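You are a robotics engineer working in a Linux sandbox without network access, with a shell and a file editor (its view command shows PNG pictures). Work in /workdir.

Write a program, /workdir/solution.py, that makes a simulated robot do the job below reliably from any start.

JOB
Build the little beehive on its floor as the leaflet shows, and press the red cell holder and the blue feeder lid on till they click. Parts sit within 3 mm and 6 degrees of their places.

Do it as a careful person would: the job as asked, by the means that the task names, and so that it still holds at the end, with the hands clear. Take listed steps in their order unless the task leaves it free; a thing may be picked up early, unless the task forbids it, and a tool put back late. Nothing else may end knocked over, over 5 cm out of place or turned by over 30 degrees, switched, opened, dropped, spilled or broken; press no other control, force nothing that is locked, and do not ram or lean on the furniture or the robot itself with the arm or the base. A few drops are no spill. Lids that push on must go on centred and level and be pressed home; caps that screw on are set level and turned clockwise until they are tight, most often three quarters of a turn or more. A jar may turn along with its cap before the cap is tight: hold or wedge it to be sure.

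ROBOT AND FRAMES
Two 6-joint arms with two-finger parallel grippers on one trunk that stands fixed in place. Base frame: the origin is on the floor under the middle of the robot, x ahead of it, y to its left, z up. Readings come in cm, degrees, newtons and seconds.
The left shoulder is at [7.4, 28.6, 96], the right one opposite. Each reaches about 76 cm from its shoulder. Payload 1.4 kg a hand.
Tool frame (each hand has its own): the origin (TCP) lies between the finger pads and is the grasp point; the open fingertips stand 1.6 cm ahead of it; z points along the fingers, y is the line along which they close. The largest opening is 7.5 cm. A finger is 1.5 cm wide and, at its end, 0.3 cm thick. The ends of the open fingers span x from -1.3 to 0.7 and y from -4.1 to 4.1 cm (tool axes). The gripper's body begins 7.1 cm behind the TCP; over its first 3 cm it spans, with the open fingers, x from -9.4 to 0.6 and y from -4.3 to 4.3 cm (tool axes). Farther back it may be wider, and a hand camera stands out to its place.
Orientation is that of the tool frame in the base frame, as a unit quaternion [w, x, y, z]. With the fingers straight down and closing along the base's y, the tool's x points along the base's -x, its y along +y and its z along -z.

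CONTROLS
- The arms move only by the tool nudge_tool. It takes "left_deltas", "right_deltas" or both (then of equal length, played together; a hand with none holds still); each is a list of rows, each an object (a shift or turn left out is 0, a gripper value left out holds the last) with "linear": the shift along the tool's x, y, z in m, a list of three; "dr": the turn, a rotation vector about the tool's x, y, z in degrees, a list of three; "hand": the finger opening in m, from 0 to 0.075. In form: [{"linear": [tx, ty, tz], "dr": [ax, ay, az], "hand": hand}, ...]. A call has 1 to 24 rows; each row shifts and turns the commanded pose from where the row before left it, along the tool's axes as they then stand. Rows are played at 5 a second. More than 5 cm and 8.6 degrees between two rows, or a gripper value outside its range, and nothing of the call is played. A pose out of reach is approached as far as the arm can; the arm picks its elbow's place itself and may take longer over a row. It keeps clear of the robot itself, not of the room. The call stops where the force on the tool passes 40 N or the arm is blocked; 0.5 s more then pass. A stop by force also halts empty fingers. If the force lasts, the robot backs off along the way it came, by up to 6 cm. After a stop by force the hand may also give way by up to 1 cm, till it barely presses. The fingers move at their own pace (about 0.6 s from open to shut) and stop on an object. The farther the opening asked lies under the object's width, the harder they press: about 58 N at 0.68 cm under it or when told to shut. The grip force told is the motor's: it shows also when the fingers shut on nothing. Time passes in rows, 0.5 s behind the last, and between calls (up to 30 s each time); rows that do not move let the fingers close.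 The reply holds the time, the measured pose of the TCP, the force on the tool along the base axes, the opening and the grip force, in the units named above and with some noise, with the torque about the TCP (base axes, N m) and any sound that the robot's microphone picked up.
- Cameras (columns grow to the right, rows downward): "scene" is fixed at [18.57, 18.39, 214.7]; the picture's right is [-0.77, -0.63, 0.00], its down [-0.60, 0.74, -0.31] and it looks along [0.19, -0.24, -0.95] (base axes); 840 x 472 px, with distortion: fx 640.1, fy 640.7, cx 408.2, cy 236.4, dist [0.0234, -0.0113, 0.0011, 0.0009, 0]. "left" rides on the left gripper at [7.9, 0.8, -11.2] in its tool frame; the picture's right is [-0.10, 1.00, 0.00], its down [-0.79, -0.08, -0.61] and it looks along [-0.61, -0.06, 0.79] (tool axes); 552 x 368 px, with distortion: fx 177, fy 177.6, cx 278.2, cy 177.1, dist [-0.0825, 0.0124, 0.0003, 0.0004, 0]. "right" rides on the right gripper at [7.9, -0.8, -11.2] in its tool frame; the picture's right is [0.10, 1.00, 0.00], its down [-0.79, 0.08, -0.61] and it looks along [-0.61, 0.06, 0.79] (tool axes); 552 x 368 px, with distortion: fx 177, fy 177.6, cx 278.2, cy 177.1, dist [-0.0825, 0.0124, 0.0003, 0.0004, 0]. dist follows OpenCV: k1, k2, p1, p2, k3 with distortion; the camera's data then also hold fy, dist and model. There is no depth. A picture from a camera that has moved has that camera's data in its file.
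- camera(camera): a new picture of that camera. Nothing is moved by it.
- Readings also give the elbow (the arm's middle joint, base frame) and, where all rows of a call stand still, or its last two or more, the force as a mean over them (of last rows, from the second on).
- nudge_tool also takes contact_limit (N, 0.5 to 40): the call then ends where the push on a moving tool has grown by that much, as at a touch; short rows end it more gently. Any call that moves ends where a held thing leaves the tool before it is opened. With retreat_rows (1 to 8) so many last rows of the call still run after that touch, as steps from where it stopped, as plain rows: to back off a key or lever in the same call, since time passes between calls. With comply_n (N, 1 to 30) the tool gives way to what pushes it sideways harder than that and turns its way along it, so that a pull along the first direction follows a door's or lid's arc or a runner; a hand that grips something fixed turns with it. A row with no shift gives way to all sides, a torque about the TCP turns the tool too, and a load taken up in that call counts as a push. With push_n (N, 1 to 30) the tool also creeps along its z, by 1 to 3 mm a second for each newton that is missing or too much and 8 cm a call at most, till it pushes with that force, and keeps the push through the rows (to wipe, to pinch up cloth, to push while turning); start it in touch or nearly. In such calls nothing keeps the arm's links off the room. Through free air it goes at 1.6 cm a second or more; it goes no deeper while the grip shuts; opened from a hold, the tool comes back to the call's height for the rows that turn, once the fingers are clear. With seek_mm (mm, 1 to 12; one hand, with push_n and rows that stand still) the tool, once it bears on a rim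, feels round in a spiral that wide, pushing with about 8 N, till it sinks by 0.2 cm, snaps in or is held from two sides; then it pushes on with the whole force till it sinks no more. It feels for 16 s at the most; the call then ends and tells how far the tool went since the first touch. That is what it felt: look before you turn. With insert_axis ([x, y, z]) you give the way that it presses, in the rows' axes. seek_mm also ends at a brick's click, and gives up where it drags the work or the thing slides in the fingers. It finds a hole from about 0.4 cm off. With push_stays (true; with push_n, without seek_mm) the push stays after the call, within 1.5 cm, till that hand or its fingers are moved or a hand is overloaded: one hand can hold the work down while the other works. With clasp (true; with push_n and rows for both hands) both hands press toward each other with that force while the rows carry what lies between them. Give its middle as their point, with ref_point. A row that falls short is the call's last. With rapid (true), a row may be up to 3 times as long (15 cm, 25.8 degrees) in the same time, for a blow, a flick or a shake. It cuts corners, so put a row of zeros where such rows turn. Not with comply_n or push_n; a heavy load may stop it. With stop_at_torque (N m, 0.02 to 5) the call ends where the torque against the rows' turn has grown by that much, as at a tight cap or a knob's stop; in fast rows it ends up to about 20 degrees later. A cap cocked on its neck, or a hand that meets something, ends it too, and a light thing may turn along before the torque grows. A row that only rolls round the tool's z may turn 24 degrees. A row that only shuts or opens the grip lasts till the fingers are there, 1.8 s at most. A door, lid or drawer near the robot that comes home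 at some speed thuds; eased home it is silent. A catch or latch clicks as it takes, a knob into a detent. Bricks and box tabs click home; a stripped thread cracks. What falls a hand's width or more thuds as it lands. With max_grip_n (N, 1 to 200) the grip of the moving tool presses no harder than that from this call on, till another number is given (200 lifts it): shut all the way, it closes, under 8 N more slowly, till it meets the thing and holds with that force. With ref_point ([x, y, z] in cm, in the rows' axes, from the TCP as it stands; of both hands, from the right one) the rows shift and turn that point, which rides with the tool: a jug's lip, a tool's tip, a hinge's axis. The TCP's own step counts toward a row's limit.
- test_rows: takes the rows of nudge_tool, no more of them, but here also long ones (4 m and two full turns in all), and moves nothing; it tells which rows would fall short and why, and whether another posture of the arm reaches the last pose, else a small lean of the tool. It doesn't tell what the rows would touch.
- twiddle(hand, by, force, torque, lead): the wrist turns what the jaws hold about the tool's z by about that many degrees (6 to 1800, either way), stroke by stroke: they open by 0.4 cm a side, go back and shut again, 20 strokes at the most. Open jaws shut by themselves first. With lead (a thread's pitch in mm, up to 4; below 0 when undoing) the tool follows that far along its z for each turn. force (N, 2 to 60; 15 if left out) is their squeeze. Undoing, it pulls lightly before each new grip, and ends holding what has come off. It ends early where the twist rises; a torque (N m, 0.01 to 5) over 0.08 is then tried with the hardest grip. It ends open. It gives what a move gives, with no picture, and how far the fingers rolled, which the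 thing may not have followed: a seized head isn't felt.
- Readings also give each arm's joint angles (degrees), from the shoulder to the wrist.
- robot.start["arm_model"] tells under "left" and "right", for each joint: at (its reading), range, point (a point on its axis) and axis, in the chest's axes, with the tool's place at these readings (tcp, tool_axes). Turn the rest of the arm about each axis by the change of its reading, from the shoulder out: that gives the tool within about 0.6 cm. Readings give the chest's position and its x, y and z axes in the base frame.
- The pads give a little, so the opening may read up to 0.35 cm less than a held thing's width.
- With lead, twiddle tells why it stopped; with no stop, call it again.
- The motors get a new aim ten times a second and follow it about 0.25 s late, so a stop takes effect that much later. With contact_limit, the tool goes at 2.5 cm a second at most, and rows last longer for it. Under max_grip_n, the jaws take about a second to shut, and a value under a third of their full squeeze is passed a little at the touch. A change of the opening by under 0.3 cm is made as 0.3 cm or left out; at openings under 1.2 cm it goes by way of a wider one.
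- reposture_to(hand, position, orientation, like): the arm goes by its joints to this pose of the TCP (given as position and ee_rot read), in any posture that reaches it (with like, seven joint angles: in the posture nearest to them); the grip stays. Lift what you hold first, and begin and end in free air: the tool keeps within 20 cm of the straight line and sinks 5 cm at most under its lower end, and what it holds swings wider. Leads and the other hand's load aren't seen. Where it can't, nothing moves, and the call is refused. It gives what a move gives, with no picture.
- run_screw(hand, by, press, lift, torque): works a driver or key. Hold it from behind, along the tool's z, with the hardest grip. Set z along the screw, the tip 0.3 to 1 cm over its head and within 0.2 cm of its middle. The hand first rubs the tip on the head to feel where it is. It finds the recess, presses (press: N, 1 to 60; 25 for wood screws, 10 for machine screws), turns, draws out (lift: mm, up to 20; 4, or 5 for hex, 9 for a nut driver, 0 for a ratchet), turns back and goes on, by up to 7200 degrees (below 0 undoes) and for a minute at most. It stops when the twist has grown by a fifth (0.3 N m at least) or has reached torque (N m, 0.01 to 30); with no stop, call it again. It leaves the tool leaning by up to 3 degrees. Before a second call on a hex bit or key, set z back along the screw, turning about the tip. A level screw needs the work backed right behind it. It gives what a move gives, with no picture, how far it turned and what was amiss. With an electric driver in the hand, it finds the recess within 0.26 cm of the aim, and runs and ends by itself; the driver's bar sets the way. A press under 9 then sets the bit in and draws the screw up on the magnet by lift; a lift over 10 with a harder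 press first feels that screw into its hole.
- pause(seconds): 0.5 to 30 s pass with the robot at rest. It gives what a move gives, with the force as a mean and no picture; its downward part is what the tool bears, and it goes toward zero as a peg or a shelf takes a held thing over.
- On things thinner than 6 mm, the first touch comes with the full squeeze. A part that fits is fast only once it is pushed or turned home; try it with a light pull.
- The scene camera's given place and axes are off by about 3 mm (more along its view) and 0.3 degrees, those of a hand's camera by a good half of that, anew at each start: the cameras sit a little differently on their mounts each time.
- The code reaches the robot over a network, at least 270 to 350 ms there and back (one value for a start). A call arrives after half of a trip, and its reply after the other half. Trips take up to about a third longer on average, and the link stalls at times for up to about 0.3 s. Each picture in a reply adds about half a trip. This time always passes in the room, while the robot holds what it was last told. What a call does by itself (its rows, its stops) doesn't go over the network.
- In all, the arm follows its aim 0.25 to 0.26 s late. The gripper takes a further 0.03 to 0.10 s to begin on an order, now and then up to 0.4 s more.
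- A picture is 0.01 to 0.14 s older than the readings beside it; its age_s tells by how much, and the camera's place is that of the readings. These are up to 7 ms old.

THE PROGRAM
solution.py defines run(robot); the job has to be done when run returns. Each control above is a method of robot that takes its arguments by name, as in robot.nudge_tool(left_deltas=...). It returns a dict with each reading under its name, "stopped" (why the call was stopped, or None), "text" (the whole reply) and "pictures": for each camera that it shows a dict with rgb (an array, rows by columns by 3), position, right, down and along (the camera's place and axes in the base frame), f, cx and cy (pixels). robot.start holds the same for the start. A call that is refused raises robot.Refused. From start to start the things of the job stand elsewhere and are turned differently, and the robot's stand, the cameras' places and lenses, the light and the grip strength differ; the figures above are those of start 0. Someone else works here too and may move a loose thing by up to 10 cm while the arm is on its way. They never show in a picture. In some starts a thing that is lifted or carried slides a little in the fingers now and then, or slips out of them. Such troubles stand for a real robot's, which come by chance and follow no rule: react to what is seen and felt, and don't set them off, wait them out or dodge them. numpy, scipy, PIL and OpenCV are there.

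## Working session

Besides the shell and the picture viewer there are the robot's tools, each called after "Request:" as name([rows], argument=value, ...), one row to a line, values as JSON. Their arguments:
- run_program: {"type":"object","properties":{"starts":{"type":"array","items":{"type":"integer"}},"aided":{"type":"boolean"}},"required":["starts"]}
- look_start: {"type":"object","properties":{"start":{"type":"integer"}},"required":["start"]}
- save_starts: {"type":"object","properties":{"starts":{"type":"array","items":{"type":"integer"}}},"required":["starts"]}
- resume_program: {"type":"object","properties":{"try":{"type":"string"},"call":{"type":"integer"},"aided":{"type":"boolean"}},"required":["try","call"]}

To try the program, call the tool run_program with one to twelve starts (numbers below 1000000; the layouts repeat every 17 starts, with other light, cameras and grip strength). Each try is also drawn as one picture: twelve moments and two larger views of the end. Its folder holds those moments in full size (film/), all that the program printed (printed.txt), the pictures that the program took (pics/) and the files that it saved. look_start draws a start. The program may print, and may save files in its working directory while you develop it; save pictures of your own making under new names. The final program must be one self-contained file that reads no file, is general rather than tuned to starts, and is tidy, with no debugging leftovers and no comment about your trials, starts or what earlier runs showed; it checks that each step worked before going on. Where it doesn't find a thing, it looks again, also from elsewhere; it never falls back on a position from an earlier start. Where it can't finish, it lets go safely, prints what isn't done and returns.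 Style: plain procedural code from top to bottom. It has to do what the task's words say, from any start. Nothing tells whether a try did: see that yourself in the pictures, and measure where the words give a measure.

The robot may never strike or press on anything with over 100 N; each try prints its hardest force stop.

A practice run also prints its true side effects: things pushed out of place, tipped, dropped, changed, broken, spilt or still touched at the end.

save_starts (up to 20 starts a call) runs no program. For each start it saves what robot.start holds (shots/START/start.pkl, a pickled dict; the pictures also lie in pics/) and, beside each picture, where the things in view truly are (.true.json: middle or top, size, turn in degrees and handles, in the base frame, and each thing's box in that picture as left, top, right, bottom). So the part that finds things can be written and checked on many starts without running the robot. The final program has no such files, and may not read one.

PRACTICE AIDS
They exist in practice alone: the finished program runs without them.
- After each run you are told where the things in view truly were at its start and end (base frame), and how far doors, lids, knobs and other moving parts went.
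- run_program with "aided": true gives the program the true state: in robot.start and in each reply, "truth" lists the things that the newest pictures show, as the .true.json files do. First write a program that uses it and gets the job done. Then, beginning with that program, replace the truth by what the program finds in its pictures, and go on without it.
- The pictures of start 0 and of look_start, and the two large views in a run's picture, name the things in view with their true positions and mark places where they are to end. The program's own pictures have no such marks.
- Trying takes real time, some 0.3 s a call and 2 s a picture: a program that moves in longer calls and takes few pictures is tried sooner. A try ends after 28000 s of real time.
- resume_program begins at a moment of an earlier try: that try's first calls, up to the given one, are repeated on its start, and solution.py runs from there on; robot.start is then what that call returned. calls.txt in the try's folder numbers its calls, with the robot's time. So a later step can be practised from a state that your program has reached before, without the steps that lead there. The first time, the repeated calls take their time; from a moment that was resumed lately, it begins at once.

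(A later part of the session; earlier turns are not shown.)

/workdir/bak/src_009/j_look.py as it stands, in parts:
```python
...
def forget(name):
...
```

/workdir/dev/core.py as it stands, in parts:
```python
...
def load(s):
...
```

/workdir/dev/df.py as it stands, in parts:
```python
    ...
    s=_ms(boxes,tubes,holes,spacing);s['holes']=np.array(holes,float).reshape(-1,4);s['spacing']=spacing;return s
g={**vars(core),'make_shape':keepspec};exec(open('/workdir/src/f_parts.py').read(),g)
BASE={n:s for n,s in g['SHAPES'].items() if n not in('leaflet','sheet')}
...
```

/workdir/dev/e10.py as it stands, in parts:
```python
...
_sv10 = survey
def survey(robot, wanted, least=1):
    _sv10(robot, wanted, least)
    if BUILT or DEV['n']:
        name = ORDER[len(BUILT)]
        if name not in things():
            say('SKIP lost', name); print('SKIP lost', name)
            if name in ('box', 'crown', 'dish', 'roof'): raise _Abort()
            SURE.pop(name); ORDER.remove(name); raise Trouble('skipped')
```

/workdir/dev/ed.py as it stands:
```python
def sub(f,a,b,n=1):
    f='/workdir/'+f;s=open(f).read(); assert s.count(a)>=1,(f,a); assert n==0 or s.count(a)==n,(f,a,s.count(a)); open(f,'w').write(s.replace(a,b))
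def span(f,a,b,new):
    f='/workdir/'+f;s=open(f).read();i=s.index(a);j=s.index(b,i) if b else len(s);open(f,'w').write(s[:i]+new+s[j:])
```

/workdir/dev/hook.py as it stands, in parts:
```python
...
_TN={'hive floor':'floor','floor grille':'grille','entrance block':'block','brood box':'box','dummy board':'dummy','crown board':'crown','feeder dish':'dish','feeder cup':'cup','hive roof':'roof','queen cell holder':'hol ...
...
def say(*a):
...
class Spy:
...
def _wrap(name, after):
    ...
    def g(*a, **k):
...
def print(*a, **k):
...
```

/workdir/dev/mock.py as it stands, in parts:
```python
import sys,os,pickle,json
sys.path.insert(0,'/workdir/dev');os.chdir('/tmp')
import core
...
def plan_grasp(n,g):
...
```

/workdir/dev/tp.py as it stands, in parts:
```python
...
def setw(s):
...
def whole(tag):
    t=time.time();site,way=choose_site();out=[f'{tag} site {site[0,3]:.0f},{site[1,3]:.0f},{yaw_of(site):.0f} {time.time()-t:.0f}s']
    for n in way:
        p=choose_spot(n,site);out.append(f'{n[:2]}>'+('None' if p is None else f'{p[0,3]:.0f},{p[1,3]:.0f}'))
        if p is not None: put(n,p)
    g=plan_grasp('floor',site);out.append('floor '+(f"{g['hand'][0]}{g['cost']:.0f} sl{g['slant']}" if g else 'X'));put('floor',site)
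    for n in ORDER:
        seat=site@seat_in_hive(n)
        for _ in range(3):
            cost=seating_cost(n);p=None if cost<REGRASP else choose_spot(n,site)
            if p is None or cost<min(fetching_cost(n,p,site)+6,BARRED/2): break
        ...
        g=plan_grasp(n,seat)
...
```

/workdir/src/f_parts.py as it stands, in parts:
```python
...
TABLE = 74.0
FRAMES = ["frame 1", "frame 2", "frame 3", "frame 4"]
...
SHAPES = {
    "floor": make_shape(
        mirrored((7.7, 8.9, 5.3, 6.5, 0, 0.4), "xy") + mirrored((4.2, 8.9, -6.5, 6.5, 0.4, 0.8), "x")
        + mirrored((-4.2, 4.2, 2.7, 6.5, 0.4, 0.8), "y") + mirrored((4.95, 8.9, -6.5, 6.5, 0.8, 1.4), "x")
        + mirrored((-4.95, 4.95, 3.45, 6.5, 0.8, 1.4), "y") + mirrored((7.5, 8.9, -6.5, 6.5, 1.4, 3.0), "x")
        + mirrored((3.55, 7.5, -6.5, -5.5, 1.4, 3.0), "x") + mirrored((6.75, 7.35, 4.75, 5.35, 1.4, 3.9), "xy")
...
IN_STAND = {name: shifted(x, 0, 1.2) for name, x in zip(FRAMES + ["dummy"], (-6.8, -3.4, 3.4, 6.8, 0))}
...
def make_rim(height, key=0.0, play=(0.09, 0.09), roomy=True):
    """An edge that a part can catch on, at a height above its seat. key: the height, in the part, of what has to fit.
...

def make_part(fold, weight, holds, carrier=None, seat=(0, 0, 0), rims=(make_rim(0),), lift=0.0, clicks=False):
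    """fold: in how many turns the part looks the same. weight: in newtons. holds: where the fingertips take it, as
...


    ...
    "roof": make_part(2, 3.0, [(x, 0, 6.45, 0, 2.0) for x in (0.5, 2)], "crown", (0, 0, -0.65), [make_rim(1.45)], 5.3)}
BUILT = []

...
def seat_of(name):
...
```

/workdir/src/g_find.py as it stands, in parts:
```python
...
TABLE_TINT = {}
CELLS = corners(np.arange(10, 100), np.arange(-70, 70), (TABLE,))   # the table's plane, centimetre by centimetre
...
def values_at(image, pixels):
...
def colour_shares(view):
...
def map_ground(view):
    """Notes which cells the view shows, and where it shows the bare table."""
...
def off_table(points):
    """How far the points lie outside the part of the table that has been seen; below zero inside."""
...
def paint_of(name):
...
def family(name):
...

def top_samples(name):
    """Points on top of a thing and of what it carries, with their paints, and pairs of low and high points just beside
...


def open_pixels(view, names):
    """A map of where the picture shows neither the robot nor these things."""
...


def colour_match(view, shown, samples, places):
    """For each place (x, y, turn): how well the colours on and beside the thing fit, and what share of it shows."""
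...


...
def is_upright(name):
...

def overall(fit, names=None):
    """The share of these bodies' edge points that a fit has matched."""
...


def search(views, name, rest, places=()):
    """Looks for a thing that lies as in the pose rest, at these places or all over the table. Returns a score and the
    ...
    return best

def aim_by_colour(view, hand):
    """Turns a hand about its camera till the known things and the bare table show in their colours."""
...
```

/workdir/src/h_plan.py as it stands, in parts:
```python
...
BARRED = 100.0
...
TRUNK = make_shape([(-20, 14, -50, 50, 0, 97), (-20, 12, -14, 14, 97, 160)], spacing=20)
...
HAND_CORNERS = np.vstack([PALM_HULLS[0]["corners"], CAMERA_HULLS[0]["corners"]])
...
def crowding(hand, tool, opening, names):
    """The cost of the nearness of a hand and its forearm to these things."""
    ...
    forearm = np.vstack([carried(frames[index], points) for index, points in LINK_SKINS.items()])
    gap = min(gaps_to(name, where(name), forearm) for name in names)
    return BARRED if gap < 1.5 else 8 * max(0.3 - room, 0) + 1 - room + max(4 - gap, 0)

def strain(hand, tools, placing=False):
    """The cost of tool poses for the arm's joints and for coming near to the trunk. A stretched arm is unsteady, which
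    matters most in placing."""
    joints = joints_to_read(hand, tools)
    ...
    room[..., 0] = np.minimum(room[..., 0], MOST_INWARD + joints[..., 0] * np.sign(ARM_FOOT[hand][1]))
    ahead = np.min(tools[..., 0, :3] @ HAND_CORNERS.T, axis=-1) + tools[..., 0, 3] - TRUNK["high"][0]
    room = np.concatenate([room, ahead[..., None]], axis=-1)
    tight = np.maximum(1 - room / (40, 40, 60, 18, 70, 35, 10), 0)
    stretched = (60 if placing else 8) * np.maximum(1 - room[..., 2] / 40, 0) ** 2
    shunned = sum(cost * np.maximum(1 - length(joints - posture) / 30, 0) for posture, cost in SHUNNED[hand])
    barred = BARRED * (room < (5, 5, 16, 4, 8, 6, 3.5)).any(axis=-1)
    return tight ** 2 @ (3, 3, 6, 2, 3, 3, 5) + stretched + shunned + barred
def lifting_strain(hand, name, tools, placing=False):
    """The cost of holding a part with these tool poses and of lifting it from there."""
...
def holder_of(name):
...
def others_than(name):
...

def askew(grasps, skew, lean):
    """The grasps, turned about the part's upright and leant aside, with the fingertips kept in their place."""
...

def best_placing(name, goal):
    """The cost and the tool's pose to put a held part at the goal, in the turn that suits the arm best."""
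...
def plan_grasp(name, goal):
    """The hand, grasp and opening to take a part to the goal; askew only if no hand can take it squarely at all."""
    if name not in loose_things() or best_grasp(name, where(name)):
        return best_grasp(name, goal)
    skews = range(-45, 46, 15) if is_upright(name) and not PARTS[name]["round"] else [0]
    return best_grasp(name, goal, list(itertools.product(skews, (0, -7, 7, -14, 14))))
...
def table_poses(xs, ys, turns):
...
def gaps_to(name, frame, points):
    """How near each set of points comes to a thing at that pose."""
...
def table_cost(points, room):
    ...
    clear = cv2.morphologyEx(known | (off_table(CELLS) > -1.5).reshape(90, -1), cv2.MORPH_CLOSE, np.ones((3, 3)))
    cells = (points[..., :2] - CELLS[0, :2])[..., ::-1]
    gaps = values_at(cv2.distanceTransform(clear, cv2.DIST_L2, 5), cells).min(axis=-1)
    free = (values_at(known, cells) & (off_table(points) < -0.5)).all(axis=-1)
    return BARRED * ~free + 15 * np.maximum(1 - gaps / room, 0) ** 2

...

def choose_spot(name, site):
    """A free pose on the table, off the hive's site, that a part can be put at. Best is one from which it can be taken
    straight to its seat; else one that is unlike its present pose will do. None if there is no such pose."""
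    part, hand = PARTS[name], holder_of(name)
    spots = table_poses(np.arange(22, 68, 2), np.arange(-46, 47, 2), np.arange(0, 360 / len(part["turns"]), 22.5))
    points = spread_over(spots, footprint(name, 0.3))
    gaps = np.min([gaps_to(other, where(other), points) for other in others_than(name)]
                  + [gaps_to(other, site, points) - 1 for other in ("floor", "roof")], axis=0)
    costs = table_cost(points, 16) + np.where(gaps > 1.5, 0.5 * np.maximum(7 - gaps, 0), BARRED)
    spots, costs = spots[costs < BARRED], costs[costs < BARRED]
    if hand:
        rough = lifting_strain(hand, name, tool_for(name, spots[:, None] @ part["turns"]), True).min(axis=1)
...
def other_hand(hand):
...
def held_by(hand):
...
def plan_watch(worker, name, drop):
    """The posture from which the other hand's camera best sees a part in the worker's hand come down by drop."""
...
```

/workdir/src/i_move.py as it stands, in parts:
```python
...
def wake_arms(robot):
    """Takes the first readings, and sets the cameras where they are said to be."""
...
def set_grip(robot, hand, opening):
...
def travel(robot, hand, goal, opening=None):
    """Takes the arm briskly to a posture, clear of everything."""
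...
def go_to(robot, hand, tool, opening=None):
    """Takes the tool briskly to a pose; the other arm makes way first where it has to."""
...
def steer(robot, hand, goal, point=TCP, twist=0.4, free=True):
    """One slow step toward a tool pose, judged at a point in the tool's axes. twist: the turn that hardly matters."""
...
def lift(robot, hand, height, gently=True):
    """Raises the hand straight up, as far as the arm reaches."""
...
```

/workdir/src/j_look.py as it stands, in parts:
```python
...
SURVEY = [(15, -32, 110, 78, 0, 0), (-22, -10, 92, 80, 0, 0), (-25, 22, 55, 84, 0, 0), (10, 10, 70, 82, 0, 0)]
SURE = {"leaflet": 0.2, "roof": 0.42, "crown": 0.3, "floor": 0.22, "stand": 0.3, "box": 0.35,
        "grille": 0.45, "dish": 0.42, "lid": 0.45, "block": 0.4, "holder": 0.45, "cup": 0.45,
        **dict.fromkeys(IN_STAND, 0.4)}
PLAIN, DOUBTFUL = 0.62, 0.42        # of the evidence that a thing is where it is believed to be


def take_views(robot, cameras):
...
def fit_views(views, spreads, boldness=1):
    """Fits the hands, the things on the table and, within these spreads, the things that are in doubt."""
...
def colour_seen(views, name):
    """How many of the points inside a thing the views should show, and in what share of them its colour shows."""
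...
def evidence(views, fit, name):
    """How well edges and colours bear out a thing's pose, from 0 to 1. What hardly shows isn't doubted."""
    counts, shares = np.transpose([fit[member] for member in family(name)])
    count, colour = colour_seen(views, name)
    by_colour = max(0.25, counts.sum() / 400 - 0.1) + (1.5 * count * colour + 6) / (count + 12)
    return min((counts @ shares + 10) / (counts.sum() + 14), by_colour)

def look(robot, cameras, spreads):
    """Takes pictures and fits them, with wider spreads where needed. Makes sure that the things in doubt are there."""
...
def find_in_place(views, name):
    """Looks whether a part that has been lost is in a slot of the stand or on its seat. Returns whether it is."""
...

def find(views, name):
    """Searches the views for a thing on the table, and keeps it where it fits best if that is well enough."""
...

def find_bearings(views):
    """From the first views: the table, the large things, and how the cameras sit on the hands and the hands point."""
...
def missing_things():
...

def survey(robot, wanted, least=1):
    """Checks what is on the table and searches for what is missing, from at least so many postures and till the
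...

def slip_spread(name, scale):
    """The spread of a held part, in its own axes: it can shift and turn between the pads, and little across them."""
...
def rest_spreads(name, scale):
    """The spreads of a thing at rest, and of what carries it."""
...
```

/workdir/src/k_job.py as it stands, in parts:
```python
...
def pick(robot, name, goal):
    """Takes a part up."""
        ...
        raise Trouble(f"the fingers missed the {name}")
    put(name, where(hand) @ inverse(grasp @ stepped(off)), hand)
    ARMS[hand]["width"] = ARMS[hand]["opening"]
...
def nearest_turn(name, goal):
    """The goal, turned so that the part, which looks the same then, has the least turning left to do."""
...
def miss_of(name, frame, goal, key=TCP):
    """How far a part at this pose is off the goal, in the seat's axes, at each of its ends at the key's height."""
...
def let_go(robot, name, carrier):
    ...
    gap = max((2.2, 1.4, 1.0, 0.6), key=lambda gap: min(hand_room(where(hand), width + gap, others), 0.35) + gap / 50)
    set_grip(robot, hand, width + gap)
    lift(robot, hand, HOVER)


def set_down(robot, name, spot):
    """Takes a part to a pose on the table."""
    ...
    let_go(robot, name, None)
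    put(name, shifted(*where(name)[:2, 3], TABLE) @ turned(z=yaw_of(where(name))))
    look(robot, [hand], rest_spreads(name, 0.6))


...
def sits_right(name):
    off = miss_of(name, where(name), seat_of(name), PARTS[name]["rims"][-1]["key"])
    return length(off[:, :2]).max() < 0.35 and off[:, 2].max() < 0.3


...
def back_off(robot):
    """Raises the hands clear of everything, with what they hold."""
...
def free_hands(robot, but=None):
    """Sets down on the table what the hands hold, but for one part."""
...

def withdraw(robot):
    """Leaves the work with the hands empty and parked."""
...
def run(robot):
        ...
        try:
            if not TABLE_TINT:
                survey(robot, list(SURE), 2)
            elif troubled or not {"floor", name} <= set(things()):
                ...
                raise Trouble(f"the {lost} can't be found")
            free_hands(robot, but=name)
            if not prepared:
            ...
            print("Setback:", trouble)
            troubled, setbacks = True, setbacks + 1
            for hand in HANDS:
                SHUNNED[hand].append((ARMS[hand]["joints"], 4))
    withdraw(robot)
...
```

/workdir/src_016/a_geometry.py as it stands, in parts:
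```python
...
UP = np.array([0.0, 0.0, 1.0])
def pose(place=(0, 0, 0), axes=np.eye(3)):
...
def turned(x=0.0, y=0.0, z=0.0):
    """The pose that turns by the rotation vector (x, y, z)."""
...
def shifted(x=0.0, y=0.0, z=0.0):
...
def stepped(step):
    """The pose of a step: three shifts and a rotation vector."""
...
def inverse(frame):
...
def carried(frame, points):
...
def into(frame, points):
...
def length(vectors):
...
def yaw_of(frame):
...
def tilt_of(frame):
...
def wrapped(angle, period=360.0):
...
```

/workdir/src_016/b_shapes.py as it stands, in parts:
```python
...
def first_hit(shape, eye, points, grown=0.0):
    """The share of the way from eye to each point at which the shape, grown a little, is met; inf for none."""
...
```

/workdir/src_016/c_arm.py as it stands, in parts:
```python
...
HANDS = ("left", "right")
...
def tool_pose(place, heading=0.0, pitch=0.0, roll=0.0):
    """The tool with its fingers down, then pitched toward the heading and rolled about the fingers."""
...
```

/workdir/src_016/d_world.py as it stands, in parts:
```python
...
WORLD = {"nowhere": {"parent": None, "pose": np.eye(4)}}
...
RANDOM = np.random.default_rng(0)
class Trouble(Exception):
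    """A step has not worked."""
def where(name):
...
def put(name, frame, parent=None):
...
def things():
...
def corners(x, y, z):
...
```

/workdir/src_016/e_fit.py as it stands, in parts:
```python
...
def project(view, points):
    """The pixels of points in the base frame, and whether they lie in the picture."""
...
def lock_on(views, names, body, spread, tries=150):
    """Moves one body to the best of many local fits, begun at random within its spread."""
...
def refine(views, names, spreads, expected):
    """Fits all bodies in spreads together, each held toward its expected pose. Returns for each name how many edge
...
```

```bash
cd /workdir && rm -rf src_017 && cp -r src src_017 && cat > /tmp/p1.py <<'EOF'
import sys; sys.path.insert(0,'/workdir/dev')
from ed import *
# ---- parts
span('src/f_parts.py','def make_part(','BUILT = []','''def grasp_at(x, y, z, heading, pitch):
    """The tool's pose with its fingertips at this place."""
    return tool_pose((x, y, z), heading, pitch) @ shifted(-0.15, 0, -1.6)


def make_part(fold, weight, holds, carrier=None, seat=(0, 0, 0), rims=(make_rim(0),), lift=0.0, clicks=False):
    """fold: in how many turns the part looks the same. weight: in newtons. holds: where the fingertips take it, as
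    (x, y, z, heading, width). lift: from how high it has to come straight down."""
    grasps = [(grasp_at(x, y, z + 0.5 * abs(np.sin(np.radians(pitch))), heading, pitch), width,
               ((pitch - 10) / 20 if clicks else pitch / 55) ** 2 + 3 * (width > 6.5))
              for x, y, z, heading, width in holds for pitch in np.arange(-30, 61, 7.5)]
    return {"turns": np.array([turned(z=360 * i / fold) for i in range(fold)]), "round": fold > 2, "weight": weight,
            **{column: np.array(values) for column, values in zip(("grasps", "widths", "costs"), zip(*grasps))},
            "carrier": carrier, "seat": shifted(*seat), "rims": rims, "lift": max(lift, rims[0]["height"]),
            "clicks": clicks}


PARTS = {
    "floor": make_part(1, 2.0, [(x, -0.4, 1.75, heading, 1.4) for x in (-8.2, 8.2) for heading in (-90, 90)]
                       + [(0, 6, 1.75, heading, 1.0) for heading in (0, 180)]),
    "grille": make_part(2, 0.3, [(0, 0, 0.65, 0, 1.1)], "floor", (0, 0, 0.85), [make_rim(0.55)], 3.1),
    "block": make_part(2, 0.1, [(0, 0, 0.4, 0, 1.2), (0, 0, 0.4, 90, 6.8)], "floor", (0, -5.95, 1.4),
                       [make_rim(1.6, play=(0.09, 0.13)), make_rim(0.4, play=(0.3, 0.09), roomy=False)]),
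    "box": make_part(2, 2.6, [(side * 8.2, 0, 6.8, 90, 1.4) for side in (-1, 1)]
                     + [(0, side * 6, 6.3, 0, 1.0) for side in (-1, 1)], "floor", (0, 0, 3), [make_rim(0.9)]),
    **{name: make_part(2, 0.5, [(0, 0, 6.65, 90, 1.6)], "box", (x, 0, 1.3),
                       [make_rim(6.7, play=(0.35, 0.22), roomy=False), make_rim(1.0, key=6.7)], 8.3)
       for name, x in zip(FRAMES + ["dummy"], (-6, -3, 0, 3, 6))},
    "crown": make_part(1, 1.2, [(1.25, 0, 1.05, heading, 1.3) for heading in (-90, 90)], "box", (0, 0, 9.05),
                       [make_rim(0.75)]),
    "holder": make_part(24, 0.1, [(0, 0, 1.05, 0, 2.8)], "crown", (4.8, 0, 0.14), [make_rim(0.66)], 2.4, clicks=True),
    "dish": make_part(24, 0.3, [(0, 0, 1.3, 0, 6.0)], "crown", (-4.2, 0, 0.2), [make_rim(0.6)], 2.2),
    "cup": make_part(24, 0.1, [(0, 0, 0.7, 0, 2.5)], "dish", (0, 0, 0.85), [make_rim(1.45)], 2.1),
    "lid": make_part(24, 0.2, [(0, 0, 0.9, 0, 1.7)], "dish", (0, 0, 2.6), [make_rim(0.4)], clicks=True),
    "roof": make_part(2, 3.0, [(x, 0, 6.45, 0, 2.0) for x in (0.5, 2)], "box", (0, 0, 8.55), [make_rim(1.45)], 5.3)}
RESTS = {name: [shifted(z=TABLE)] for name in SHAPES}       # how a thing can lie on the table; upright first


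def allow_tipping(name, turns, holds, pitches):
    """Adds the rests after these turns, the first of them on the side, and grasps that stand the part up from there.
    The holds are given in the axes of the table, from the part's origin as it lies on its side."""
    part = PARTS[name]
    RESTS[name] += [shifted(z=TABLE - carried(turn, SHAPES[name]["points"])[:, 2].min()) @ turn for turn in turns]
    for (*hold, width), pitch in itertools.product(holds, pitches):
        part.update(grasps=np.vstack([part["grasps"], [inverse(turns[0]) @ grasp_at(*hold, pitch)]]),
                    widths=np.r_[part["widths"], width], costs=np.r_[part["costs"], 7.0])


for thin in IN_STAND:
    allow_tipping(thin, [turned(y=88)], [(7.15, side * 5.75, -0.35, side * 90, 0.9) for side in (-1, 1)], (0, -25))
for small, spin, heights, rise, size in (("block", 90, (0.75, 1.05), 0.25, 6.8), ("holder", 0, (1.15,), -0.2, 2.8),
                                         ("dish", 0, (1.6,), -0.4, 6.0), ("cup", 0, (1.03,), -0.15, 2.5)):
    allow_tipping(small, [turned(y=90) @ turned(z=spin), turned(y=180)],
                  [(height, 0, rise, heading, size) for height in heights for heading in (0, 180)], (-40, 50))
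''')
# ---- finding
span('src/g_find.py','def top_samples(','def open_pixels(','''def heights_over(name, points):
    """How high a thing stands over points of the table."""
    frame = where(name)
    sky = frame[:3, 3] + 5000 * UP
    return np.maximum((sky[2] - TABLE) * (1 - first_hit(SHAPES[name], into(frame, sky), into(frame, points))), 0)


def top_samples(name):
    """Points on top of a thing and of what it carries, with their paints, and pairs of low and high points just beside
    it. They are given in the base's axes, from the point on the table under its origin."""
    members = family(name)
    extent = np.vstack([carried(where(member), SHAPES[member]["points"]) for member in members])[:, :2]
    across, along = (np.arange(ends.min() - 1.5, ends.max() + 1.5, 0.25) for ends in extent.T)
    grid = corners(across, along, (TABLE,))
    tops = np.array([heights_over(member, grid) for member in members], np.float32)
    height = tops.max(axis=0).reshape(len(across), -1)
    near, far = (cv2.dilate(height, cv2.getStructuringElement(cv2.MORPH_ELLIPSE, (size, size))) for size in (5, 7))
    core = RANDOM.permutation(np.flatnonzero(cv2.erode(height, np.ones((3, 3))) > 0))[:60]
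    ring = RANDOM.permutation(np.flatnonzero(~binary_fill_holes(near) & (far > 0)))[:40]
    grid -= (*where(name)[:2, 3], TABLE)
    heights = height.ravel()[core] * (RANDOM.uniform(0.2, 1, len(core)) if name == "box" else 1)
    return (grid[core] + np.outer(heights, UP), np.array([paint_of(members[i]) for i in tops.argmax(axis=0)[core]]),
            np.array([grid[ring], grid[ring] + np.outer(far.ravel()[ring], UP)]))


''')
span('src/g_find.py','def colour_match(','def overall(','''def spread_out(points, places):
    """The points as they lie with the thing at each place (x, y, turn, height)."""
    flat = (points[:, :2] @ (1, 1j)) * np.exp(1j * np.radians(places[:, 2:3])) + places[:, :2] @ [[1], [1j]]
    return np.dstack([flat.real, flat.imag, points[:, 2] + places[:, 3:] + TABLE])


def cell_values(table_map, points):
    return values_at(table_map.reshape(90, -1), (points[..., :2] - CELLS[0, :2])[..., ::-1])


def laid_on(ground, samples, places):
    """The places, each at the height at which the thing lies there on a map of heights."""
    places = np.c_[places[:, :3], np.zeros(len(places))]
    if ground.any():
        places[:, 3] = np.percentile(cell_values(ground, spread_out(samples[0], places)), 80, axis=1, method="lower")
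    return places


def colour_match(view, shown, samples, places):
    """For each place: how well the colours on and beside the thing fit, and what share of it shows."""
    core, paints, ring = samples
    pixels, inside = project(view, spread_out(np.vstack([core, *ring]), places))
    seen, shares, count = inside & values_at(shown, pixels), values_at(colour_shares(view), pixels), len(core)
    on = np.sum(np.sum(shares[:, :count] * paints, axis=-1) * seen[:, :count], axis=1)
    beside = 0.7 * shares[:, count:] @ paints.mean(axis=0) + 0.3 * (1 - shares[:, count:, 0])
    beside = np.where(seen[:, count:], beside, 0.15).reshape(len(places), 2, -1)
    return on / (seen[:, :count].sum(axis=1) + 1) - beside.min(axis=1).mean(axis=1), seen[:, :count].mean(axis=1)


def joint_match(views, shown, samples, places):
    """The colour match over several views; what shows only a little counts for less."""
    match, share = np.transpose([colour_match(*pair, samples, places) for pair in zip(views, shown)], (1, 0, 2))
    return np.sum(match * share, axis=0) / np.maximum(share.sum(axis=0), 0.7)


def candidates(views, shown, name, samples, ground):
    """The places that the colours speak for, for a thing that lies as it does now, on a map of heights."""
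    size, on_end = length(SHAPES[name]["high"] - SHAPES[name]["low"]), abs(where(name)[2, 2]) > 0.5
    spacing = min(0.5 + size / 12, 2.5)
    span = 360 if not on_end or name in ("floor", "crown", "stand") else 1 if is_round(name) else 180
    if name == "leaflet":
        places = corners(np.arange(50, 100, spacing), np.arange(-40, 25, spacing), (-100, -90, -80))
    else:
        places = corners(np.arange(12, 95, spacing), np.arange(-62, 56, spacing), np.arange(0, span, 22.5))
        places = places[off_table(places) < 3 - size / 5]
    few = samples[0][:16], samples[1][:16], samples[2][:, :6]
    places = laid_on(ground, few, places)
    places = places[np.argsort(-joint_match(views, shown, few, places))[:800]]
    for noise in (0.5, 0.4, 0.3, 0.2, 0.1):
        places = places[np.argsort(-joint_match(views, shown, samples, places))[:100]]
        steps = RANDOM.normal(size=(7, len(places), 4)) * (spacing, spacing, 110 * spacing / size, 0) * noise
        places = laid_on(ground, samples, np.vstack([places, *(places + steps)]))
    scores = joint_match(views, shown, samples, places)
    chosen = []
    for place in places[np.argsort(-scores)[:np.sum(scores > max(0.1, 0.6 * scores.max()))]]:
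        if len(chosen) < 3 and all(length((place - other)[:2]) > 2 or abs(wrapped(place[2] - other[2], span)) > 12
                                   for other in chosen):
            chosen.append(place)
    for place in chosen[:span == 360]:
        middle = spread_out(samples[0] * (not on_end), place[None])[0].mean(axis=0)
        chosen.append(np.r_[2 * middle[:2] - place[:2], place[2] + 180, place[3]])
    return chosen


def is_round(name):
    return name in PARTS and PARTS[name]["round"]


def off_rest(name, rest):
    """How far, at most, a thing is above or below where it would be in a rest."""
    return np.abs(carried(where(name) - rest, SHAPES[name]["points"])[:, 2]).max()


def is_standing(name):
    return off_rest(name, RESTS[name][0]) < 0.1


def settled(name, rest):
    """The pose of a thing after it has settled, where it is, into a rest."""
    turn = turned(z=yaw_of(where(name) @ inverse(rest)))
    return pose((*where(name)[:2, 3], rest[2, 3]), (turn @ rest)[:3, :3])


def table_spread(name, shift, turn, askew=False):
    """The spread of a thing that nothing carries. If it lies in a rest it stays so, unless it may lie askew."""
    if askew or min(off_rest(name, rest) for rest in RESTS[name]) > 0.1:
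        spread = np.repeat([shift, turn], 3).astype(float)
    else:
        spread = np.r_[shift * (1 - where(name)[2, :3] ** 2), turn * where(name)[2, :3] ** 2]
    spread[5] *= not is_round(name)
    return np.maximum(spread, 1e-3)


''')
span('src/g_find.py','def search(','def aim_by_colour(','''def search(views, name, rest, places=(), askew=False):
    """Looks for a thing that lies in a rest, at these places or all over the table; or for one that lies about so,
    askew or on top of others. Returns a score and the best pose."""
    put(name, rest)
    members, samples = family(name), top_samples(name)
    others = [other for other in things() if other not in members]
    ground = np.max([0 * CELLS[:, 2]] + [heights_over(other, CELLS) for other in others if askew], axis=0)
    shown = [open_pixels(view, [] if askew else others) for view in views]
    best = 0.0, rest
    for x, y, turn, height in places or candidates(views, shown, name, samples, ground):
        put(name, shifted(x, y, height) @ turned(z=turn) @ rest)
        for share in (1.0, 0.4):
            lock_on(views, members, name, table_spread(name, 0.6 * share, 5 * share, askew))
        fit = refine(views, members, {name: table_spread(name, 0.5, 4, askew)}, {name: where(name)})
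        if off_rest(name, rest) < 0.3:
            put(name, settled(name, rest))
        place = np.zeros((1, 4))
        place[0, :2] = where(name)[:2, 3]
        own = top_samples(name)
        own[2][0, :, 2] = np.minimum(own[2][1, :, 2], height)
        score = joint_match(views, shown, own, place)[0] * overall(fit) * (1 - 0.1 * askew)
        best = max(best, (score, where(name)), key=lambda pair: pair[0])
    return best


''')
# ---- planning
sub('src/h_plan.py','''    gap = min(gaps_to(name, where(name), forearm) for name in names)
''','''    gap = min([gaps_to(name, where(name), forearm) for name in names] + [forearm[:, 2].min() - TABLE])
''')
sub('src/h_plan.py','''    ahead = np.min(tools[..., 0, :3] @ HAND_CORNERS.T, axis=-1) + tools[..., 0, 3] - TRUNK["high"][0]
    room = np.concatenate([room, ahead[..., None]], axis=-1)
    tight = np.maximum(1 - room / (40, 40, 60, 18, 70, 35, 10), 0)
''','''    nearest = np.min(tools[..., ::2, :3] @ HAND_CORNERS.T, axis=-1) + tools[..., ::2, 3]
    room = np.concatenate([room, nearest - (TRUNK["high"][0], TABLE)], axis=-1)
    tight = np.maximum(1 - room[..., :7] / (40, 40, 60, 18, 70, 35, 10), 0)
''')
sub('src/h_plan.py','(room < (5, 5, 16, 4, 8, 6, 3.5))','(room < (5, 5, 16, 4, 8, 6, 3.5, 0.6))')
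sub('src/h_plan.py','''    """The cost of tool poses for the arm's joints and for coming near to the trunk. A stretched arm is unsteady, which
    matters most in placing."""''','''    """The cost of tool poses for the arm's joints and for coming near to the trunk or the table. A stretched arm is
    unsteady, which matters most in placing."""''')
span('src/h_plan.py','def askew(','def best_placing(','''def slanted(grasps, skew, lean):
    """The grasps, turned about the part's upright and leant aside, with the fingertips kept in their place."""
    out = turned(z=skew) @ grasps @ turned(x=lean)
    out[..., 3] += (grasps - out) @ (0, 0, 1.6, 1)
    return out


def best_grasp(name, goal, slants=((0, 0),)):
    """The best plan to take a part to the goal with one of these pairs of skew and lean; None if there is none. A part
    that is taken at a slant comes to lie squarely in the fingers."""
    part = PARTS[name]
    square = part["turns"][:, None] @ part["grasps"]
    grasps = np.concatenate([slanted(square, *slant) for slant in slants], axis=1)
    slant_of, widths = np.repeat(np.abs(slants), len(part["widths"]), axis=0), np.tile(part["widths"], len(slants))
    own_costs = np.tile(part["costs"], len(slants)) + slant_of @ (1 / 6, 1 / 4)
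    square = np.tile(square, (1, len(slants), 1, 1))
    tools = where(name) @ grasps, goal @ square
    costs = [np.array([lifting_strain(hand, name, tools[end], end) + own_costs for hand in HANDS]) for end in (0, 1)]
    openings = {}
    while True:
        totals = 0.6 * costs[0].min(axis=1) + costs[1].min(axis=1)
        side, index = np.unravel_index(totals.argmin(), totals.shape)
        if totals[side, index] >= BARRED / 2:
            return None
        keys = [(end, side, costs[end][side, :, index].argmin(), index) for end in (0, 1)]
        hand, width, slant = HANDS[side], widths[index], slant_of[index].sum()
        if all(key in openings for key in keys):
            return {"cost": totals[side, index], "hand": hand, "opening": openings[keys[0]], "width": width,
                    "grasp": grasps[keys[0][2], index], "square": square[keys[0][2], index], "slant": slant}
        end, _, way, _ = key = next(key for key in keys if key not in openings)
        tool = tools[end][way, index]
        if end == 0:
            wide = min(width + 2.4 + slant / 15, 7.5)
            cost, openings[key] = min((crowding(hand, tool, opening, things()) + wide - opening, opening)
                                      for opening in np.maximum(wide - np.array([0, 0.8, 1.4]), width + 0.7))
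        else:
            cost, openings[key] = crowding(hand, tool, width + 0.7, others_than(name)), None
        costs[end][side, way, index] += cost


''')
sub('src/h_plan.py','''goal; askew only if no hand''','''goal; at a slant only if no hand''')
sub('src/h_plan.py','if is_upright(name) and not PARTS[name]["round"] else [0]','if is_standing(name) and not is_round(name) else [0]')
sub('src/h_plan.py','''    cells = (points[..., :2] - CELLS[0, :2])[..., ::-1]
    gaps = values_at(cv2.distanceTransform(clear, cv2.DIST_L2, 5), cells).min(axis=-1)
    free = (values_at(known, cells) & (off_table(points) < -0.5)).all(axis=-1)
''','''    gaps = cell_values(cv2.distanceTransform(clear, cv2.DIST_L2, 5), points).min(axis=-1)
    free = (cell_values(known, points) & (off_table(points) < -0.5)).all(axis=-1)
''')
sub('src/h_plan.py','''def choose_spot(name, site):
    """A free pose on the table, off the hive's site, that a part can be put at. Best is one from which it can be taken
    straight to its seat; else one that is unlike its present pose will do. None if there is no such pose."""
    part, hand = PARTS[name], holder_of(name)
    spots = table_poses(np.arange(22, 68, 2), np.arange(-46, 47, 2), np.arange(0, 360 / len(part["turns"]), 22.5))
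''','''def choose_spot(name, site):
    """A free pose on the table, off the hive's site, that a part can be put at. Best is one from which it can be taken
    straight to its seat; else one that is unlike its present pose will do. None if there is no such pose. A part that
    is upside down goes on its side first."""
    part, hand = PARTS[name], holder_of(name)
    on_side = tilt_of(where(name)) > 135 and len(RESTS[name]) > 1
    turns = np.arange(0, 360, 45) if on_side else np.arange(0, 360 / len(part["turns"]), 22.5)
    spots = table_poses(np.arange(22, 68, 2), np.arange(-46, 47, 2), turns)
''')
sub('src/h_plan.py','''    spots, costs = spots[costs < BARRED], costs[costs < BARRED]
''','''    spots, costs = spots[costs < BARRED] @ shifted(z=-TABLE) @ RESTS[name][on_side], costs[costs < BARRED]
''')
# ---- looking
sub('src/j_look.py','''    count, colour = colour_seen(views, name)
''','''    count, colour = colour_seen(views, name) if name not in BUILT + ["floor"] * bool(BUILT) else (0, 0.0)
''')
sub('src/j_look.py','''(1.5 * count * colour + 6) / (count + 12)
''','''(1.5 * count * colour + 6) / (count + 12)
''')
span('src/j_look.py','def find(views','def find_bearings(','''def find(views, name, strayed=False):
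    """Searches the views for a thing that stands on the table, or for one that has strayed and may lie anyhow. Keeps it
    where it fits best, if that is well enough."""
    if name in PARTS and find_in_place(views, name):
        return 1.0
    ways = itertools.product(RESTS[name], (False, True)) if strayed else [(RESTS[name][0], False)]
    last = where(name)
    score, frame = max((search(views, name, rest, askew=askew) for rest, askew in ways), key=lambda pair: pair[0])
    put(name, *((frame, None) if score > SURE[name] * (1 - 0.25 * strayed) else (last, "nowhere")))
    return score


def settle_turn(views, name):
    """Turns a thing round that looks nearly the same after half a turn, if it fits clearly better that way."""
    now = where(name)
    kept, other = (search(views, name, RESTS[name][0], [(*now[:2, 3], yaw_of(now) + turn, 0)]) for turn in (0, 180))
    put(name, other[1] if other[0] > 1.05 * kept[0] + 0.01 else now)


''')
span('src/j_look.py','def survey(','def slip_spread(','''def free_parts():
    """The parts that lie by themselves, with nothing in or on them."""
    return [name for name in PARTS if WORLD[name]["parent"] is None and family(name) == [name]]


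def survey(robot):
    """Checks what is on the table and searches for what is missing, from one posture after another till all is found.
    At first all parts stand on the table; later, one that is missing has strayed."""
    first = not TABLE_TINT
    for count, posture in enumerate(SURVEY):
        for hand in HANDS:
            mirror = [1 if hand == "left" else -1, 1, 1, 1, 1, 1]
            travel(robot, hand, np.array(posture, float) * mirror, None if held_by(hand) else 7.5)
        views = take_views(robot, ["scene", *HANDS])
        if not TABLE_TINT:
            find_bearings(views)
        fit = fit_views(views, {name: slip_spread(name, 2) for hand in HANDS for name in held_by(hand)})
        for name in [name for name in fit if WORLD[name]["parent"] is None and evidence(views, fit, name) < DOUBTFUL]:
            forget(name)
        for view in views:
            map_ground(view)
        for name in missing_things():
            strayed = not first and name in PARTS and not (name == "floor" and BUILT)
            UNSURE.update([name] * strayed)
            find(views, name, strayed)
        for name in {"floor", "crown"} & set(filter(is_standing, free_parts())):
            settle_turn(views, name)
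        if count >= first and set(SURE if first else PARTS) <= set(things()):
            return


def inspect(robot, name):
    """Looks closely, from two sides, at how a part lies that may have strayed."""
    for hand in HANDS:
        travel(robot, hand, plan_watch(other_hand(hand), name, 0), 7.5)
    views = take_views(robot, HANDS)
    forget(name)
    fit_views(views, {})
    find(views, name, True)
    if name not in things():
        raise Trouble(f"the {name} isn't where it was expected")


''')
sub('src/j_look.py','''PLAIN, DOUBTFUL = 0.62, 0.42        # of the evidence that a thing is where it is believed to be
''','''PLAIN, DOUBTFUL = 0.62, 0.42        # of the evidence that a thing is where it is believed to be
UNSURE = set()                      # parts that may have tipped over or come to lie on something
''')
# ---- job
sub('src/k_job.py','inverse(grasp @ stepped(off))','inverse(plan["square"] @ stepped(off))')
sub('src/k_job.py','''    set_grip(robot, hand, width + gap)
    lift(''','''    set_grip(robot, hand, width + gap)
    if abs(where(hand)[2, 1]) > 0.7:        # one finger is under the part
        steer(robot, hand, where(hand) @ shifted(x=-2.5))
    lift(''')
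sub('src/k_job.py','''    put(name, shifted(*where(name)[:2, 3], TABLE) @ turned(z=yaw_of(where(name))))
    look(robot, [hand], rest_spreads(name, 0.6))
''','''    put(name, settled(name, nearest_turn(name, spot)))
    look(robot, [hand], rest_spreads(name, 0.6))
''')
sub('src/k_job.py','''    off = miss_of(name, where(name), seat_of(name), PARTS[name]["rims"][-1]["key"])
    return length(off[:, :2]).max() < 0.35 and off[:, 2].max() < 0.3
''','''    rim = PARTS[name]["rims"][-1]
    off = miss_of(name, where(name), seat_of(name), rim["key"])
    return length(off[:, :2]).max() < 0.35 and off[:, 2].max() < max(0.3, rim["height"] / 3)
''')
sub('src/k_job.py','''def withdraw(robot):''','''def tidy_up(robot):
    """Stands on the table again the parts that have tipped over or come to lie on something."""
    for name in sorted(UNSURE & set(free_parts()), key=lambda name: -where(name)[2, 3]):
        free_hands(robot)
        inspect(robot, name)
        for _ in range(2):
            if name in free_parts() and not is_standing(name):
                set_down(robot, name, choose_spot(name, where("floor")))
                inspect(robot, name)
        if name in free_parts() and not is_standing(name):
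            raise Trouble(f"the {name} won't stand")
        UNSURE.remove(name)


def withdraw(robot):''')
span('src/k_job.py','            if not TABLE_TINT:\n                survey(robot, list','            free_hands(robot, but=name)','''            if troubled:
                back_off(robot)
            if troubled or not TABLE_TINT or name not in things():
                survey(robot)
            for lost in {"floor", name} - set(things()):
                raise Trouble(f"the {lost} can't be found")
            tidy_up(robot)
''')
sub('src/k_job.py','''            troubled, setbacks = True, setbacks + 1
''','''            troubled, setbacks = True, setbacks + 1
            UNSURE.add(name)
''')
EOF
python /tmp/p1.py && grep -n "is_upright\|askew(" src/*.py; export OMP_NUM_THREADS=1 OPENBLAS_NUM_THREADS=1; cd dev && (timeout 550 python tp.py 0 1 2 3 4 5 6 7 8 > /tmp/tpa.txt 2>&1 & timeout 550 python tp.py 9 10 11 12 13 14 15 16 > /tmp/tpb.txt 2>&1; wait); cat /tmp/tpa.txt /tmp/tpb.txt
```

```text
Traceback (most recent call last):
  File "/workdir/dev/tp.py", line 31, in <module>
    T=setw(s);whole(s)
              ~~~~~^^^
  File "/workdir/dev/tp.py", line 16, in whole
    p=choose_spot(n,site);out.append(f'{n[:2]}>'+('None' if p is None else f'{p[0,3]:.0f},{p[1,3]:.0f}'))
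  File "/workdir/src/h_plan.py", line 300, in choose_spot
    spots, costs = spots[costs < BARRED] @ shifted(z=-TABLE) @ RESTS[name][on_side], costs[costs < BARRED]
                                                               ~~~~~~~~~~~^^^^^^^^^
TypeError: list indices must be integers or slices, not numpy.bool
Traceback (most recent call last):
  File "/workdir/dev/tp.py", line 31, in <module>
    T=setw(s);whole(s)
              ~~~~~^^^
  File "/workdir/dev/tp.py", line 22, in whole
    cost=seating_cost(n);p=None if cost<REGRASP else choose_spot(n,site)
                                                     ~~~~~~~~~~~^^^^^^^^
  File "/workdir/src/h_plan.py", line 300, in choose_spot
    spots, costs = spots[costs < BARRED] @ shifted(z=-TABLE) @ RESTS[name][on_side], costs[costs < BARRED]
                                                               ~~~~~~~~~~~^^^^^^^^^
TypeError: list indices must be integers or slices, not numpy.bool
```

```bash
cd /workdir && python - <<'EOF'
import sys; sys.path.insert(0,'/workdir/dev')
from ed import *
sub('src/h_plan.py','on_side = tilt_of(where(name)) > 135 and len(RESTS[name]) > 1','on_side = int(tilt_of(where(name)) > 135 and len(RESTS[name]) > 1)')
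EOF
export OMP_NUM_THREADS=1 OPENBLAS_NUM_THREADS=1; cd dev && (timeout 550 python tp.py 0 1 2 3 4 5 6 7 8 > /tmp/tpa.txt 2>&1 & timeout 550 python tp.py 9 10 11 12 13 14 15 16 > /tmp/tpb.txt 2>&1; wait); cat /tmp/tpa.txt /tmp/tpb.txt
```

```text
0 site 40,-8,0 11s gr>38,30 bl>30,-28 di>66,30 floor r1 sl0 gr:l3/15 bl:r1/7 bo:r1/30 fr:r5/15 fr:r1/15 fr:r1/15 fr:r1/22 du:r5/22 cr:r2/22 ho:r1/15 di:l2/38 cu:r1/15 li:l3/22 ro:l4/45 18s
1 site 42,-6,-90 9s gr>54,36 di>56,2 ho>52,-38 floor r3 sl0 gr:l1/22 bl:l2/22 bo:r1/38 fr:r5/22 fr:r2/22 fr:r1/15 fr:r0/15 du:r4/15 cr:l3/30 ho:r1/8 di:r4/45 cu:r3/8 li:l2/22 ro:l3/45 16s
2 site 42,-4,120 14s gr>50,16 bl>46,30 cu>54,-22 ho>46,24 floor r2 sl0 gr:l1/22 bl:l1/22 bo:r0/15 fr:r5/15 fr:r1/15 fr:r1/15 fr:r1/15 du:r5/15 cr:l3/15 ho:l1/15 di:r1/15 cu:r1/15 li:l4/30 ro:l4/52 25s
3 site 36,-6,-90 12s gr>38,42 bl>44,12 di>60,8 ho>64,-38 floor r1 sl0 gr:l2/22 bl:l3/22 bo:r0/8 fr:r7/8 fr:r2/8 fr:r2/0 fr:r1/0 du:r4/0 cr:l6/15 ho:r3/30 di:l1/38 cu:l1/22 li:l2/15 ro:l2/38 18s
4 site 44,-12,-75 10s gr>52,32 di>30,26 ho>28,-12 floor r1 sl0 gr:l2/38 bl:r1/15 bo:r0/8 fr:r5/15 fr:r1/15 fr:r1/15 fr:r1/15 du:r4/15 cr:r2/15 ho:r1/15 di:l3/30 cu:r2/30 li:l4/30 ro:l2/52 18s
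5 site 36,-6,-30 11s gr>66,38 bl>38,8 di>28,34 ho>48,-18 floor r0 sl0 gr:l5/38 bl:r3/8 bo:r0/8 fr:r6/0 fr:r3/0 fr:r2/8 fr:r1/8 du:r5/8 cr:l2/15 ho:r1/8 di:l1/15 cu:r2/38 li:l2/15 ro:l2/30 17s
6 site 38,-2,0 14s gr>50,38 bl>50,-24 di>46,12 floor l1 sl0 gr:l1/8 bl:r2/22 bo:r1/30 fr:r5/15 fr:r2/15 fr:r2/15 fr:r1/22 du:r5/22 cr:l3/15 ho:r1/15 di:l1/7 cu:r1/22 li:l2/15 ro:l2/30 23s
7 site 50,-12,-75 10s bl>32,-46 ho>30,-36 floor r1 sl0 gr:r1/15 bl:r1/0 bo:r1/30 fr:r5/30 fr:r1/22 fr:r1/22 fr:r1/22 du:r4/22 cr:r3/15 ho:r2/15 di:r2/22 cu:r1/22 li:l6/38 ro:l4/60 15s
8 site 44,-4,-90 6s gr>56,-24 bl>58,-40 di>36,14 ho>46,-40 floor r3 sl0 gr:r2/15 bl:r1/22 bo:r2/45 fr:r6/30 fr:r2/22 fr:r1/22 fr:r1/22 du:r4/15 cr:l2/30 ho:r1/15 di:l1/22 cu:r1/22 li:l2/22 [roof 100->62,26,0 c15 sl37] ro:l2/45 16s
9 site 50,-6,-80 11s floor r1 sl0 gr:r2/15 [block 100->30,-4,23 c8 sl0] bl:r2/7 bo:r0/22 fr:r6/30 fr:r2/30 fr:r2/30 fr:r1/22 du:r5/22 cr:r4/30 ho:r8/30 di:l2/38 cu:r4/22 li:l3/30 ro:l4/52 14s
10 site 36,-4,-90 11s gr>42,34 bl>50,-16 di>28,44 floor l1 sl0 gr:l2/15 bl:r2/22 bo:r0/8 fr:r7/15 fr:r2/8 fr:r2/8 fr:r1/8 du:r4/8 cr:l2/15 ho:r1/8 di:l1/7 cu:r3/15 li:l2/15 ro:l3/38 18s
11 site 50,-14,-45 11s gr>64,26 bl>36,-44 ho>58,-30 floor r2 sl0 gr:l2/45 bl:r1/0 bo:r2/45 fr:r5/22 fr:r1/22 fr:r1/22 fr:r1/30 du:r4/30 cr:r2/30 ho:r3/15 di:r1/15 cu:r2/22 li:l5/38 [roof 100->60,18,0 c11 sl30] ro:l3/60 20s
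12 site 42,-6,-90 6s gr>52,32 bl>38,30 di>34,36 cu>34,-40 ho>60,40 floor r1 sl0 gr:l1/22 bl:l2/15 bo:r1/30 fr:r5/22 fr:r1/22 fr:r1/15 fr:r0/15 du:r4/15 cr:l3/30 ho:l3/30 di:l1/22 cu:r1/22 li:l2/22 ro:l2/45 18s
13 site 38,-6,-30 17s gr>44,18 floor r1 sl0 gr:l2/15 bl:r2/22 bo:r0/0 fr:r5/8 fr:r2/8 fr:r2/8 fr:r1/8 du:r5/15 cr:l3/22 ho:r2/22 di:r2/22 cu:r1/22 li:l2/23 ro:l2/30 20s
14 site 34,-4,-90 13s gr>50,4 bl>42,-24 di>42,34 ho>42,-40 floor r1 sl0 gr:l2/22 bl:r3/15 bo:r0/0 fr:r8/8 fr:r3/8 fr:r2/0 fr:r1/0 du:r4/0 cr:l4/8 ho:r1/8 di:l1/7 cu:l2/30 li:l2/0 ro:l2/30 20s
15 site 46,-6,180 11s gr>56,32 bl>38,44 ho>56,24 floor r2 sl0 gr:l2/30 bl:l1/22 bo:r1/30 fr:r8/45 fr:r3/38 fr:r2/30 fr:r1/22 du:r4/15 cr:l2/38 ho:l2/22 di:r2/30 cu:r2/22 li:l5/38 [roof 100->58,20,0 c15 sl37] ro:l3/45 19s
16 site 38,-6,90 10s gr>66,40 bl>32,-42 di>54,32 ho>32,-22 floor r2 sl0 gr:l2/38 bl:r1/0 bo:r3/30 fr:r5/8 fr:r1/8 fr:r1/15 fr:r1/15 du:r4/15 cr:l2/22 ho:r3/8 di:l2/38 cu:r3/30 li:l4/30 ro:l2/38 21s
```

```bash
cd /workdir && cat > dev/e12.py <<'EOF'
DEV['max'] = 25
def tr(name):
    mid = carried(where(name), (SHAPES[name]['low'] + SHAPES[name]['high']) / 2)
    t = [x for x in DEV['truth'] if _TN.get(x['name']) == name or x['name'] == 'comb frame' and name.startswith('frame')]
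    t = min(t, key=lambda x: length(np.array(x['centre']) - mid)) if t else None
    return f"{name} belief {WORLD[name]['parent']} {mid} yaw {yaw_of(where(name)):.0f} tilt {tilt_of(where(name)):.0f} | truth " + str(t and (t['centre'], t['yaw'], t['tilt']))
_wrap('inspect', lambda r, ro, n: say('INSPECTED', tr(n)))
_wrap('survey', lambda r, ro: [say('SURVEYED', tr(n)) for n in UNSURE])
def spot_in(name, rest):
    keep = RESTS[name]; RESTS[name] = [rest, rest]
    try: return choose_spot(name, where('floor'))
    finally: RESTS[name] = keep
def drop(robot, name, mode):
    if mode == 'flip':
        for k in (1, 2):
            set_down(robot, name, spot_in(name, RESTS[name][k])); say('LAID', k, tr(name))
            if k == 1: inspect(robot, name)
        return
    spot = choose_spot(name, where('floor'))
    pick(robot, name, spot); hand = holder_of(name)
    tilt = {'side': 90}.get(mode, 14 if name in IN_STAND else 3)
    if mode in SHAPES:
        xy = where(mode)[:2, 3] + RANDOM.uniform(-3.5, 3.5, 2) + (6, 0) * np.array(mode == 'leaflet'); z = TABLE + SHAPES[mode]['high'][2] + 2.5; places = [xy]
    else:
        z = TABLE + (5 if mode == 'side' else 7); places = [spot[:2, 3], (45, 25), (45, -25)][:1]
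    best = (1e9, None)
    for xy in places:
        for up in (0, 2, 4, 7):
            for yaw in range(0, 360, 30):
                goal = shifted(*xy, z + up) @ turned(z=yaw) @ turned(y=tilt)
                c, tool = best_placing(name, goal)
                best = min(best, (c + up, tool), key=lambda p: p[0])
    say('DROP', name, mode, f'{best[0]:.1f}')
    if best[0] > 60: set_down(robot, name, spot); return
    go_to(robot, hand, best[1]); forget(name); set_grip(robot, hand, 7.5)
PLANS = [[('frame 1', 'table'), ('holder', 'side'), ('cup', 'flip'), ('dummy', 'crown'), ('block', 'side'), ('dish', 'roof'), ('grille', 'floor')],
         [('dummy', 'table'), ('holder', 'flip'), ('cup', 'side'), ('frame 2', 'box'), ('dish', 'side'), ('lid', 'crown'), ('block', 'roof')],
         [('frame 4', 'table'), ('block', 'side'), ('holder', 'crown'), ('frame 3', 'roof'), ('cup', 'roof'), ('dish', 'flip'), ('grille', 'side')]]
def _run(robot):
    wake_arms(robot); survey(robot)
    k = int(abs(robot.start['left_position'][0] * 100 + robot.start['right_position'][1] * 100)) % 3
    k = {**DEV.get('force', {})}.get(round(robot.start['left_position'][0], 1), k); say('PLAN', k)
    for name, mode in PLANS[k]:
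        if name not in things(): continue
        try: drop(robot, name, mode)
        except Exception as e: print('Setback:', e)
        UNSURE.add(name)
        for attempt in range(3):
            try:
                back_off(robot); survey(robot); free_hands(robot); tidy_up(robot); break
            except Exception as e: print('Setback:', e)
        else: pass
        say('RESULT', mode, tr(name)); print('RESULT', mode, tr(name))
        if name not in things(): SURE.pop(name, 0); PARTS_GONE.append(name)
        UNSURE.discard(name)
PARTS_GONE = []
_things = things
_sv12 = survey
def survey(robot):
    keep = dict(PARTS)
    for n in PARTS_GONE: PARTS.pop(n, 0)
    try: _sv12(robot)
    finally: PARTS.clear(); PARTS.update(keep)
EOF
sed -i 's/^def survey(robot, wanted, least=1):/def survey(robot):/; s/_sv10(robot, wanted, least)/_sv10(robot)/' dev/e10.py
python - <<'EOF'
import pickle
for s in range(17):
    st=pickle.load(open(f'/workdir/shots/{s}/start.pkl','rb'));print(s,st['left_position'],int(abs(st['left_position'][0]*100+st['right_position'][1]*100))%3)
EOF
cat > /tmp/t1.py <<'EOF'
import sys; sys.path.insert(0,'/workdir/dev')
from tp import *
for s in (0,3,7):
    T=setw(s)
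    for n in ('frame 1','holder','cup','block','dish'):
        keep=dict(WORLD);out=[]
        for k,rest in list(enumerate(RESTS[n]))[1:]:
            for (x,y,yaw) in ((35,28,0),(35,28,100),(58,-30,200),(58,-30,300),(30,-25,40),(64,20,170)):
                put(n,shifted(x,y)@turned(z=yaw)@rest)
                if min(gaps_to(o,where(o),carried(where(n),SHAPES[n]['points'])) for o in others_than(n))<2: continue
                t=time.time();p=choose_spot(n,where('floor'));g=p is not None and plan_grasp(n,p)
                out.append(f'{k}:'+(f"{g['hand'][0]}{g['cost']:.0f}" if g else 'X')+f'({time.time()-t:.0f}s)')
        print(s,n,*out,flush=True);WORLD.update(keep)
EOF
export OMP_NUM_THREADS=1 OPENBLAS_NUM_THREADS=1; timeout 550 python /tmp/t1.py
```

```text
0 [26.38, 6.22, 96.27] 2
1 [28.32, 43.3, 96.15] 1
2 [32.28, 8.87, 96.12] 2
3 [26.06, 7.59, 98.26] 2
4 [29.12, 41.11, 95.89] 0
5 [31.56, 10.96, 98.8] 0
6 [26.56, 7.16, 100.35] 2
7 [26.81, 5.45, 96.25] 2
8 [27.5, 44.48, 99.44] 1
9 [31.96, 8.75, 96.11] 2
10 [31.65, 9.91, 96.21] 2
11 [27.23, 0.89, 96.23] 0
12 [28.14, 42.89, 95.71] 0
13 [27.09, 3.34, 96.31] 1
14 [28.16, 42.88, 95.77] 0
15 [28.63, 42.06, 99.3] 1
16 [32.11, 8.08, 96.27] 1
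0 frame 1 1:l15(1s)
0 holder 1:X(1s) 1:l16(1s) 1:X(3s) 2:l21(9s) 2:l21(9s) 2:r19(10s)
0 cup 1:X(1s) 1:l18(1s) 1:X(4s) 2:l19(9s) 2:l19(9s) 2:r19(9s)
0 block 1:X(1s) 1:l19(1s) 1:X(2s) 2:X(1s) 2:X(1s)
0 dish 1:X(1s) 1:l3(1s) 1:r8(1s) 2:l13(3s) 2:l14(4s) 2:l14(4s)
3 frame 1
3 holder 2:X(5s)
3 cup 2:X(5s)
3 block
3 dish
7 frame 1
7 holder
7 cup
7 block
7 dish 1:r10(1s) 2:r14(4s)
```

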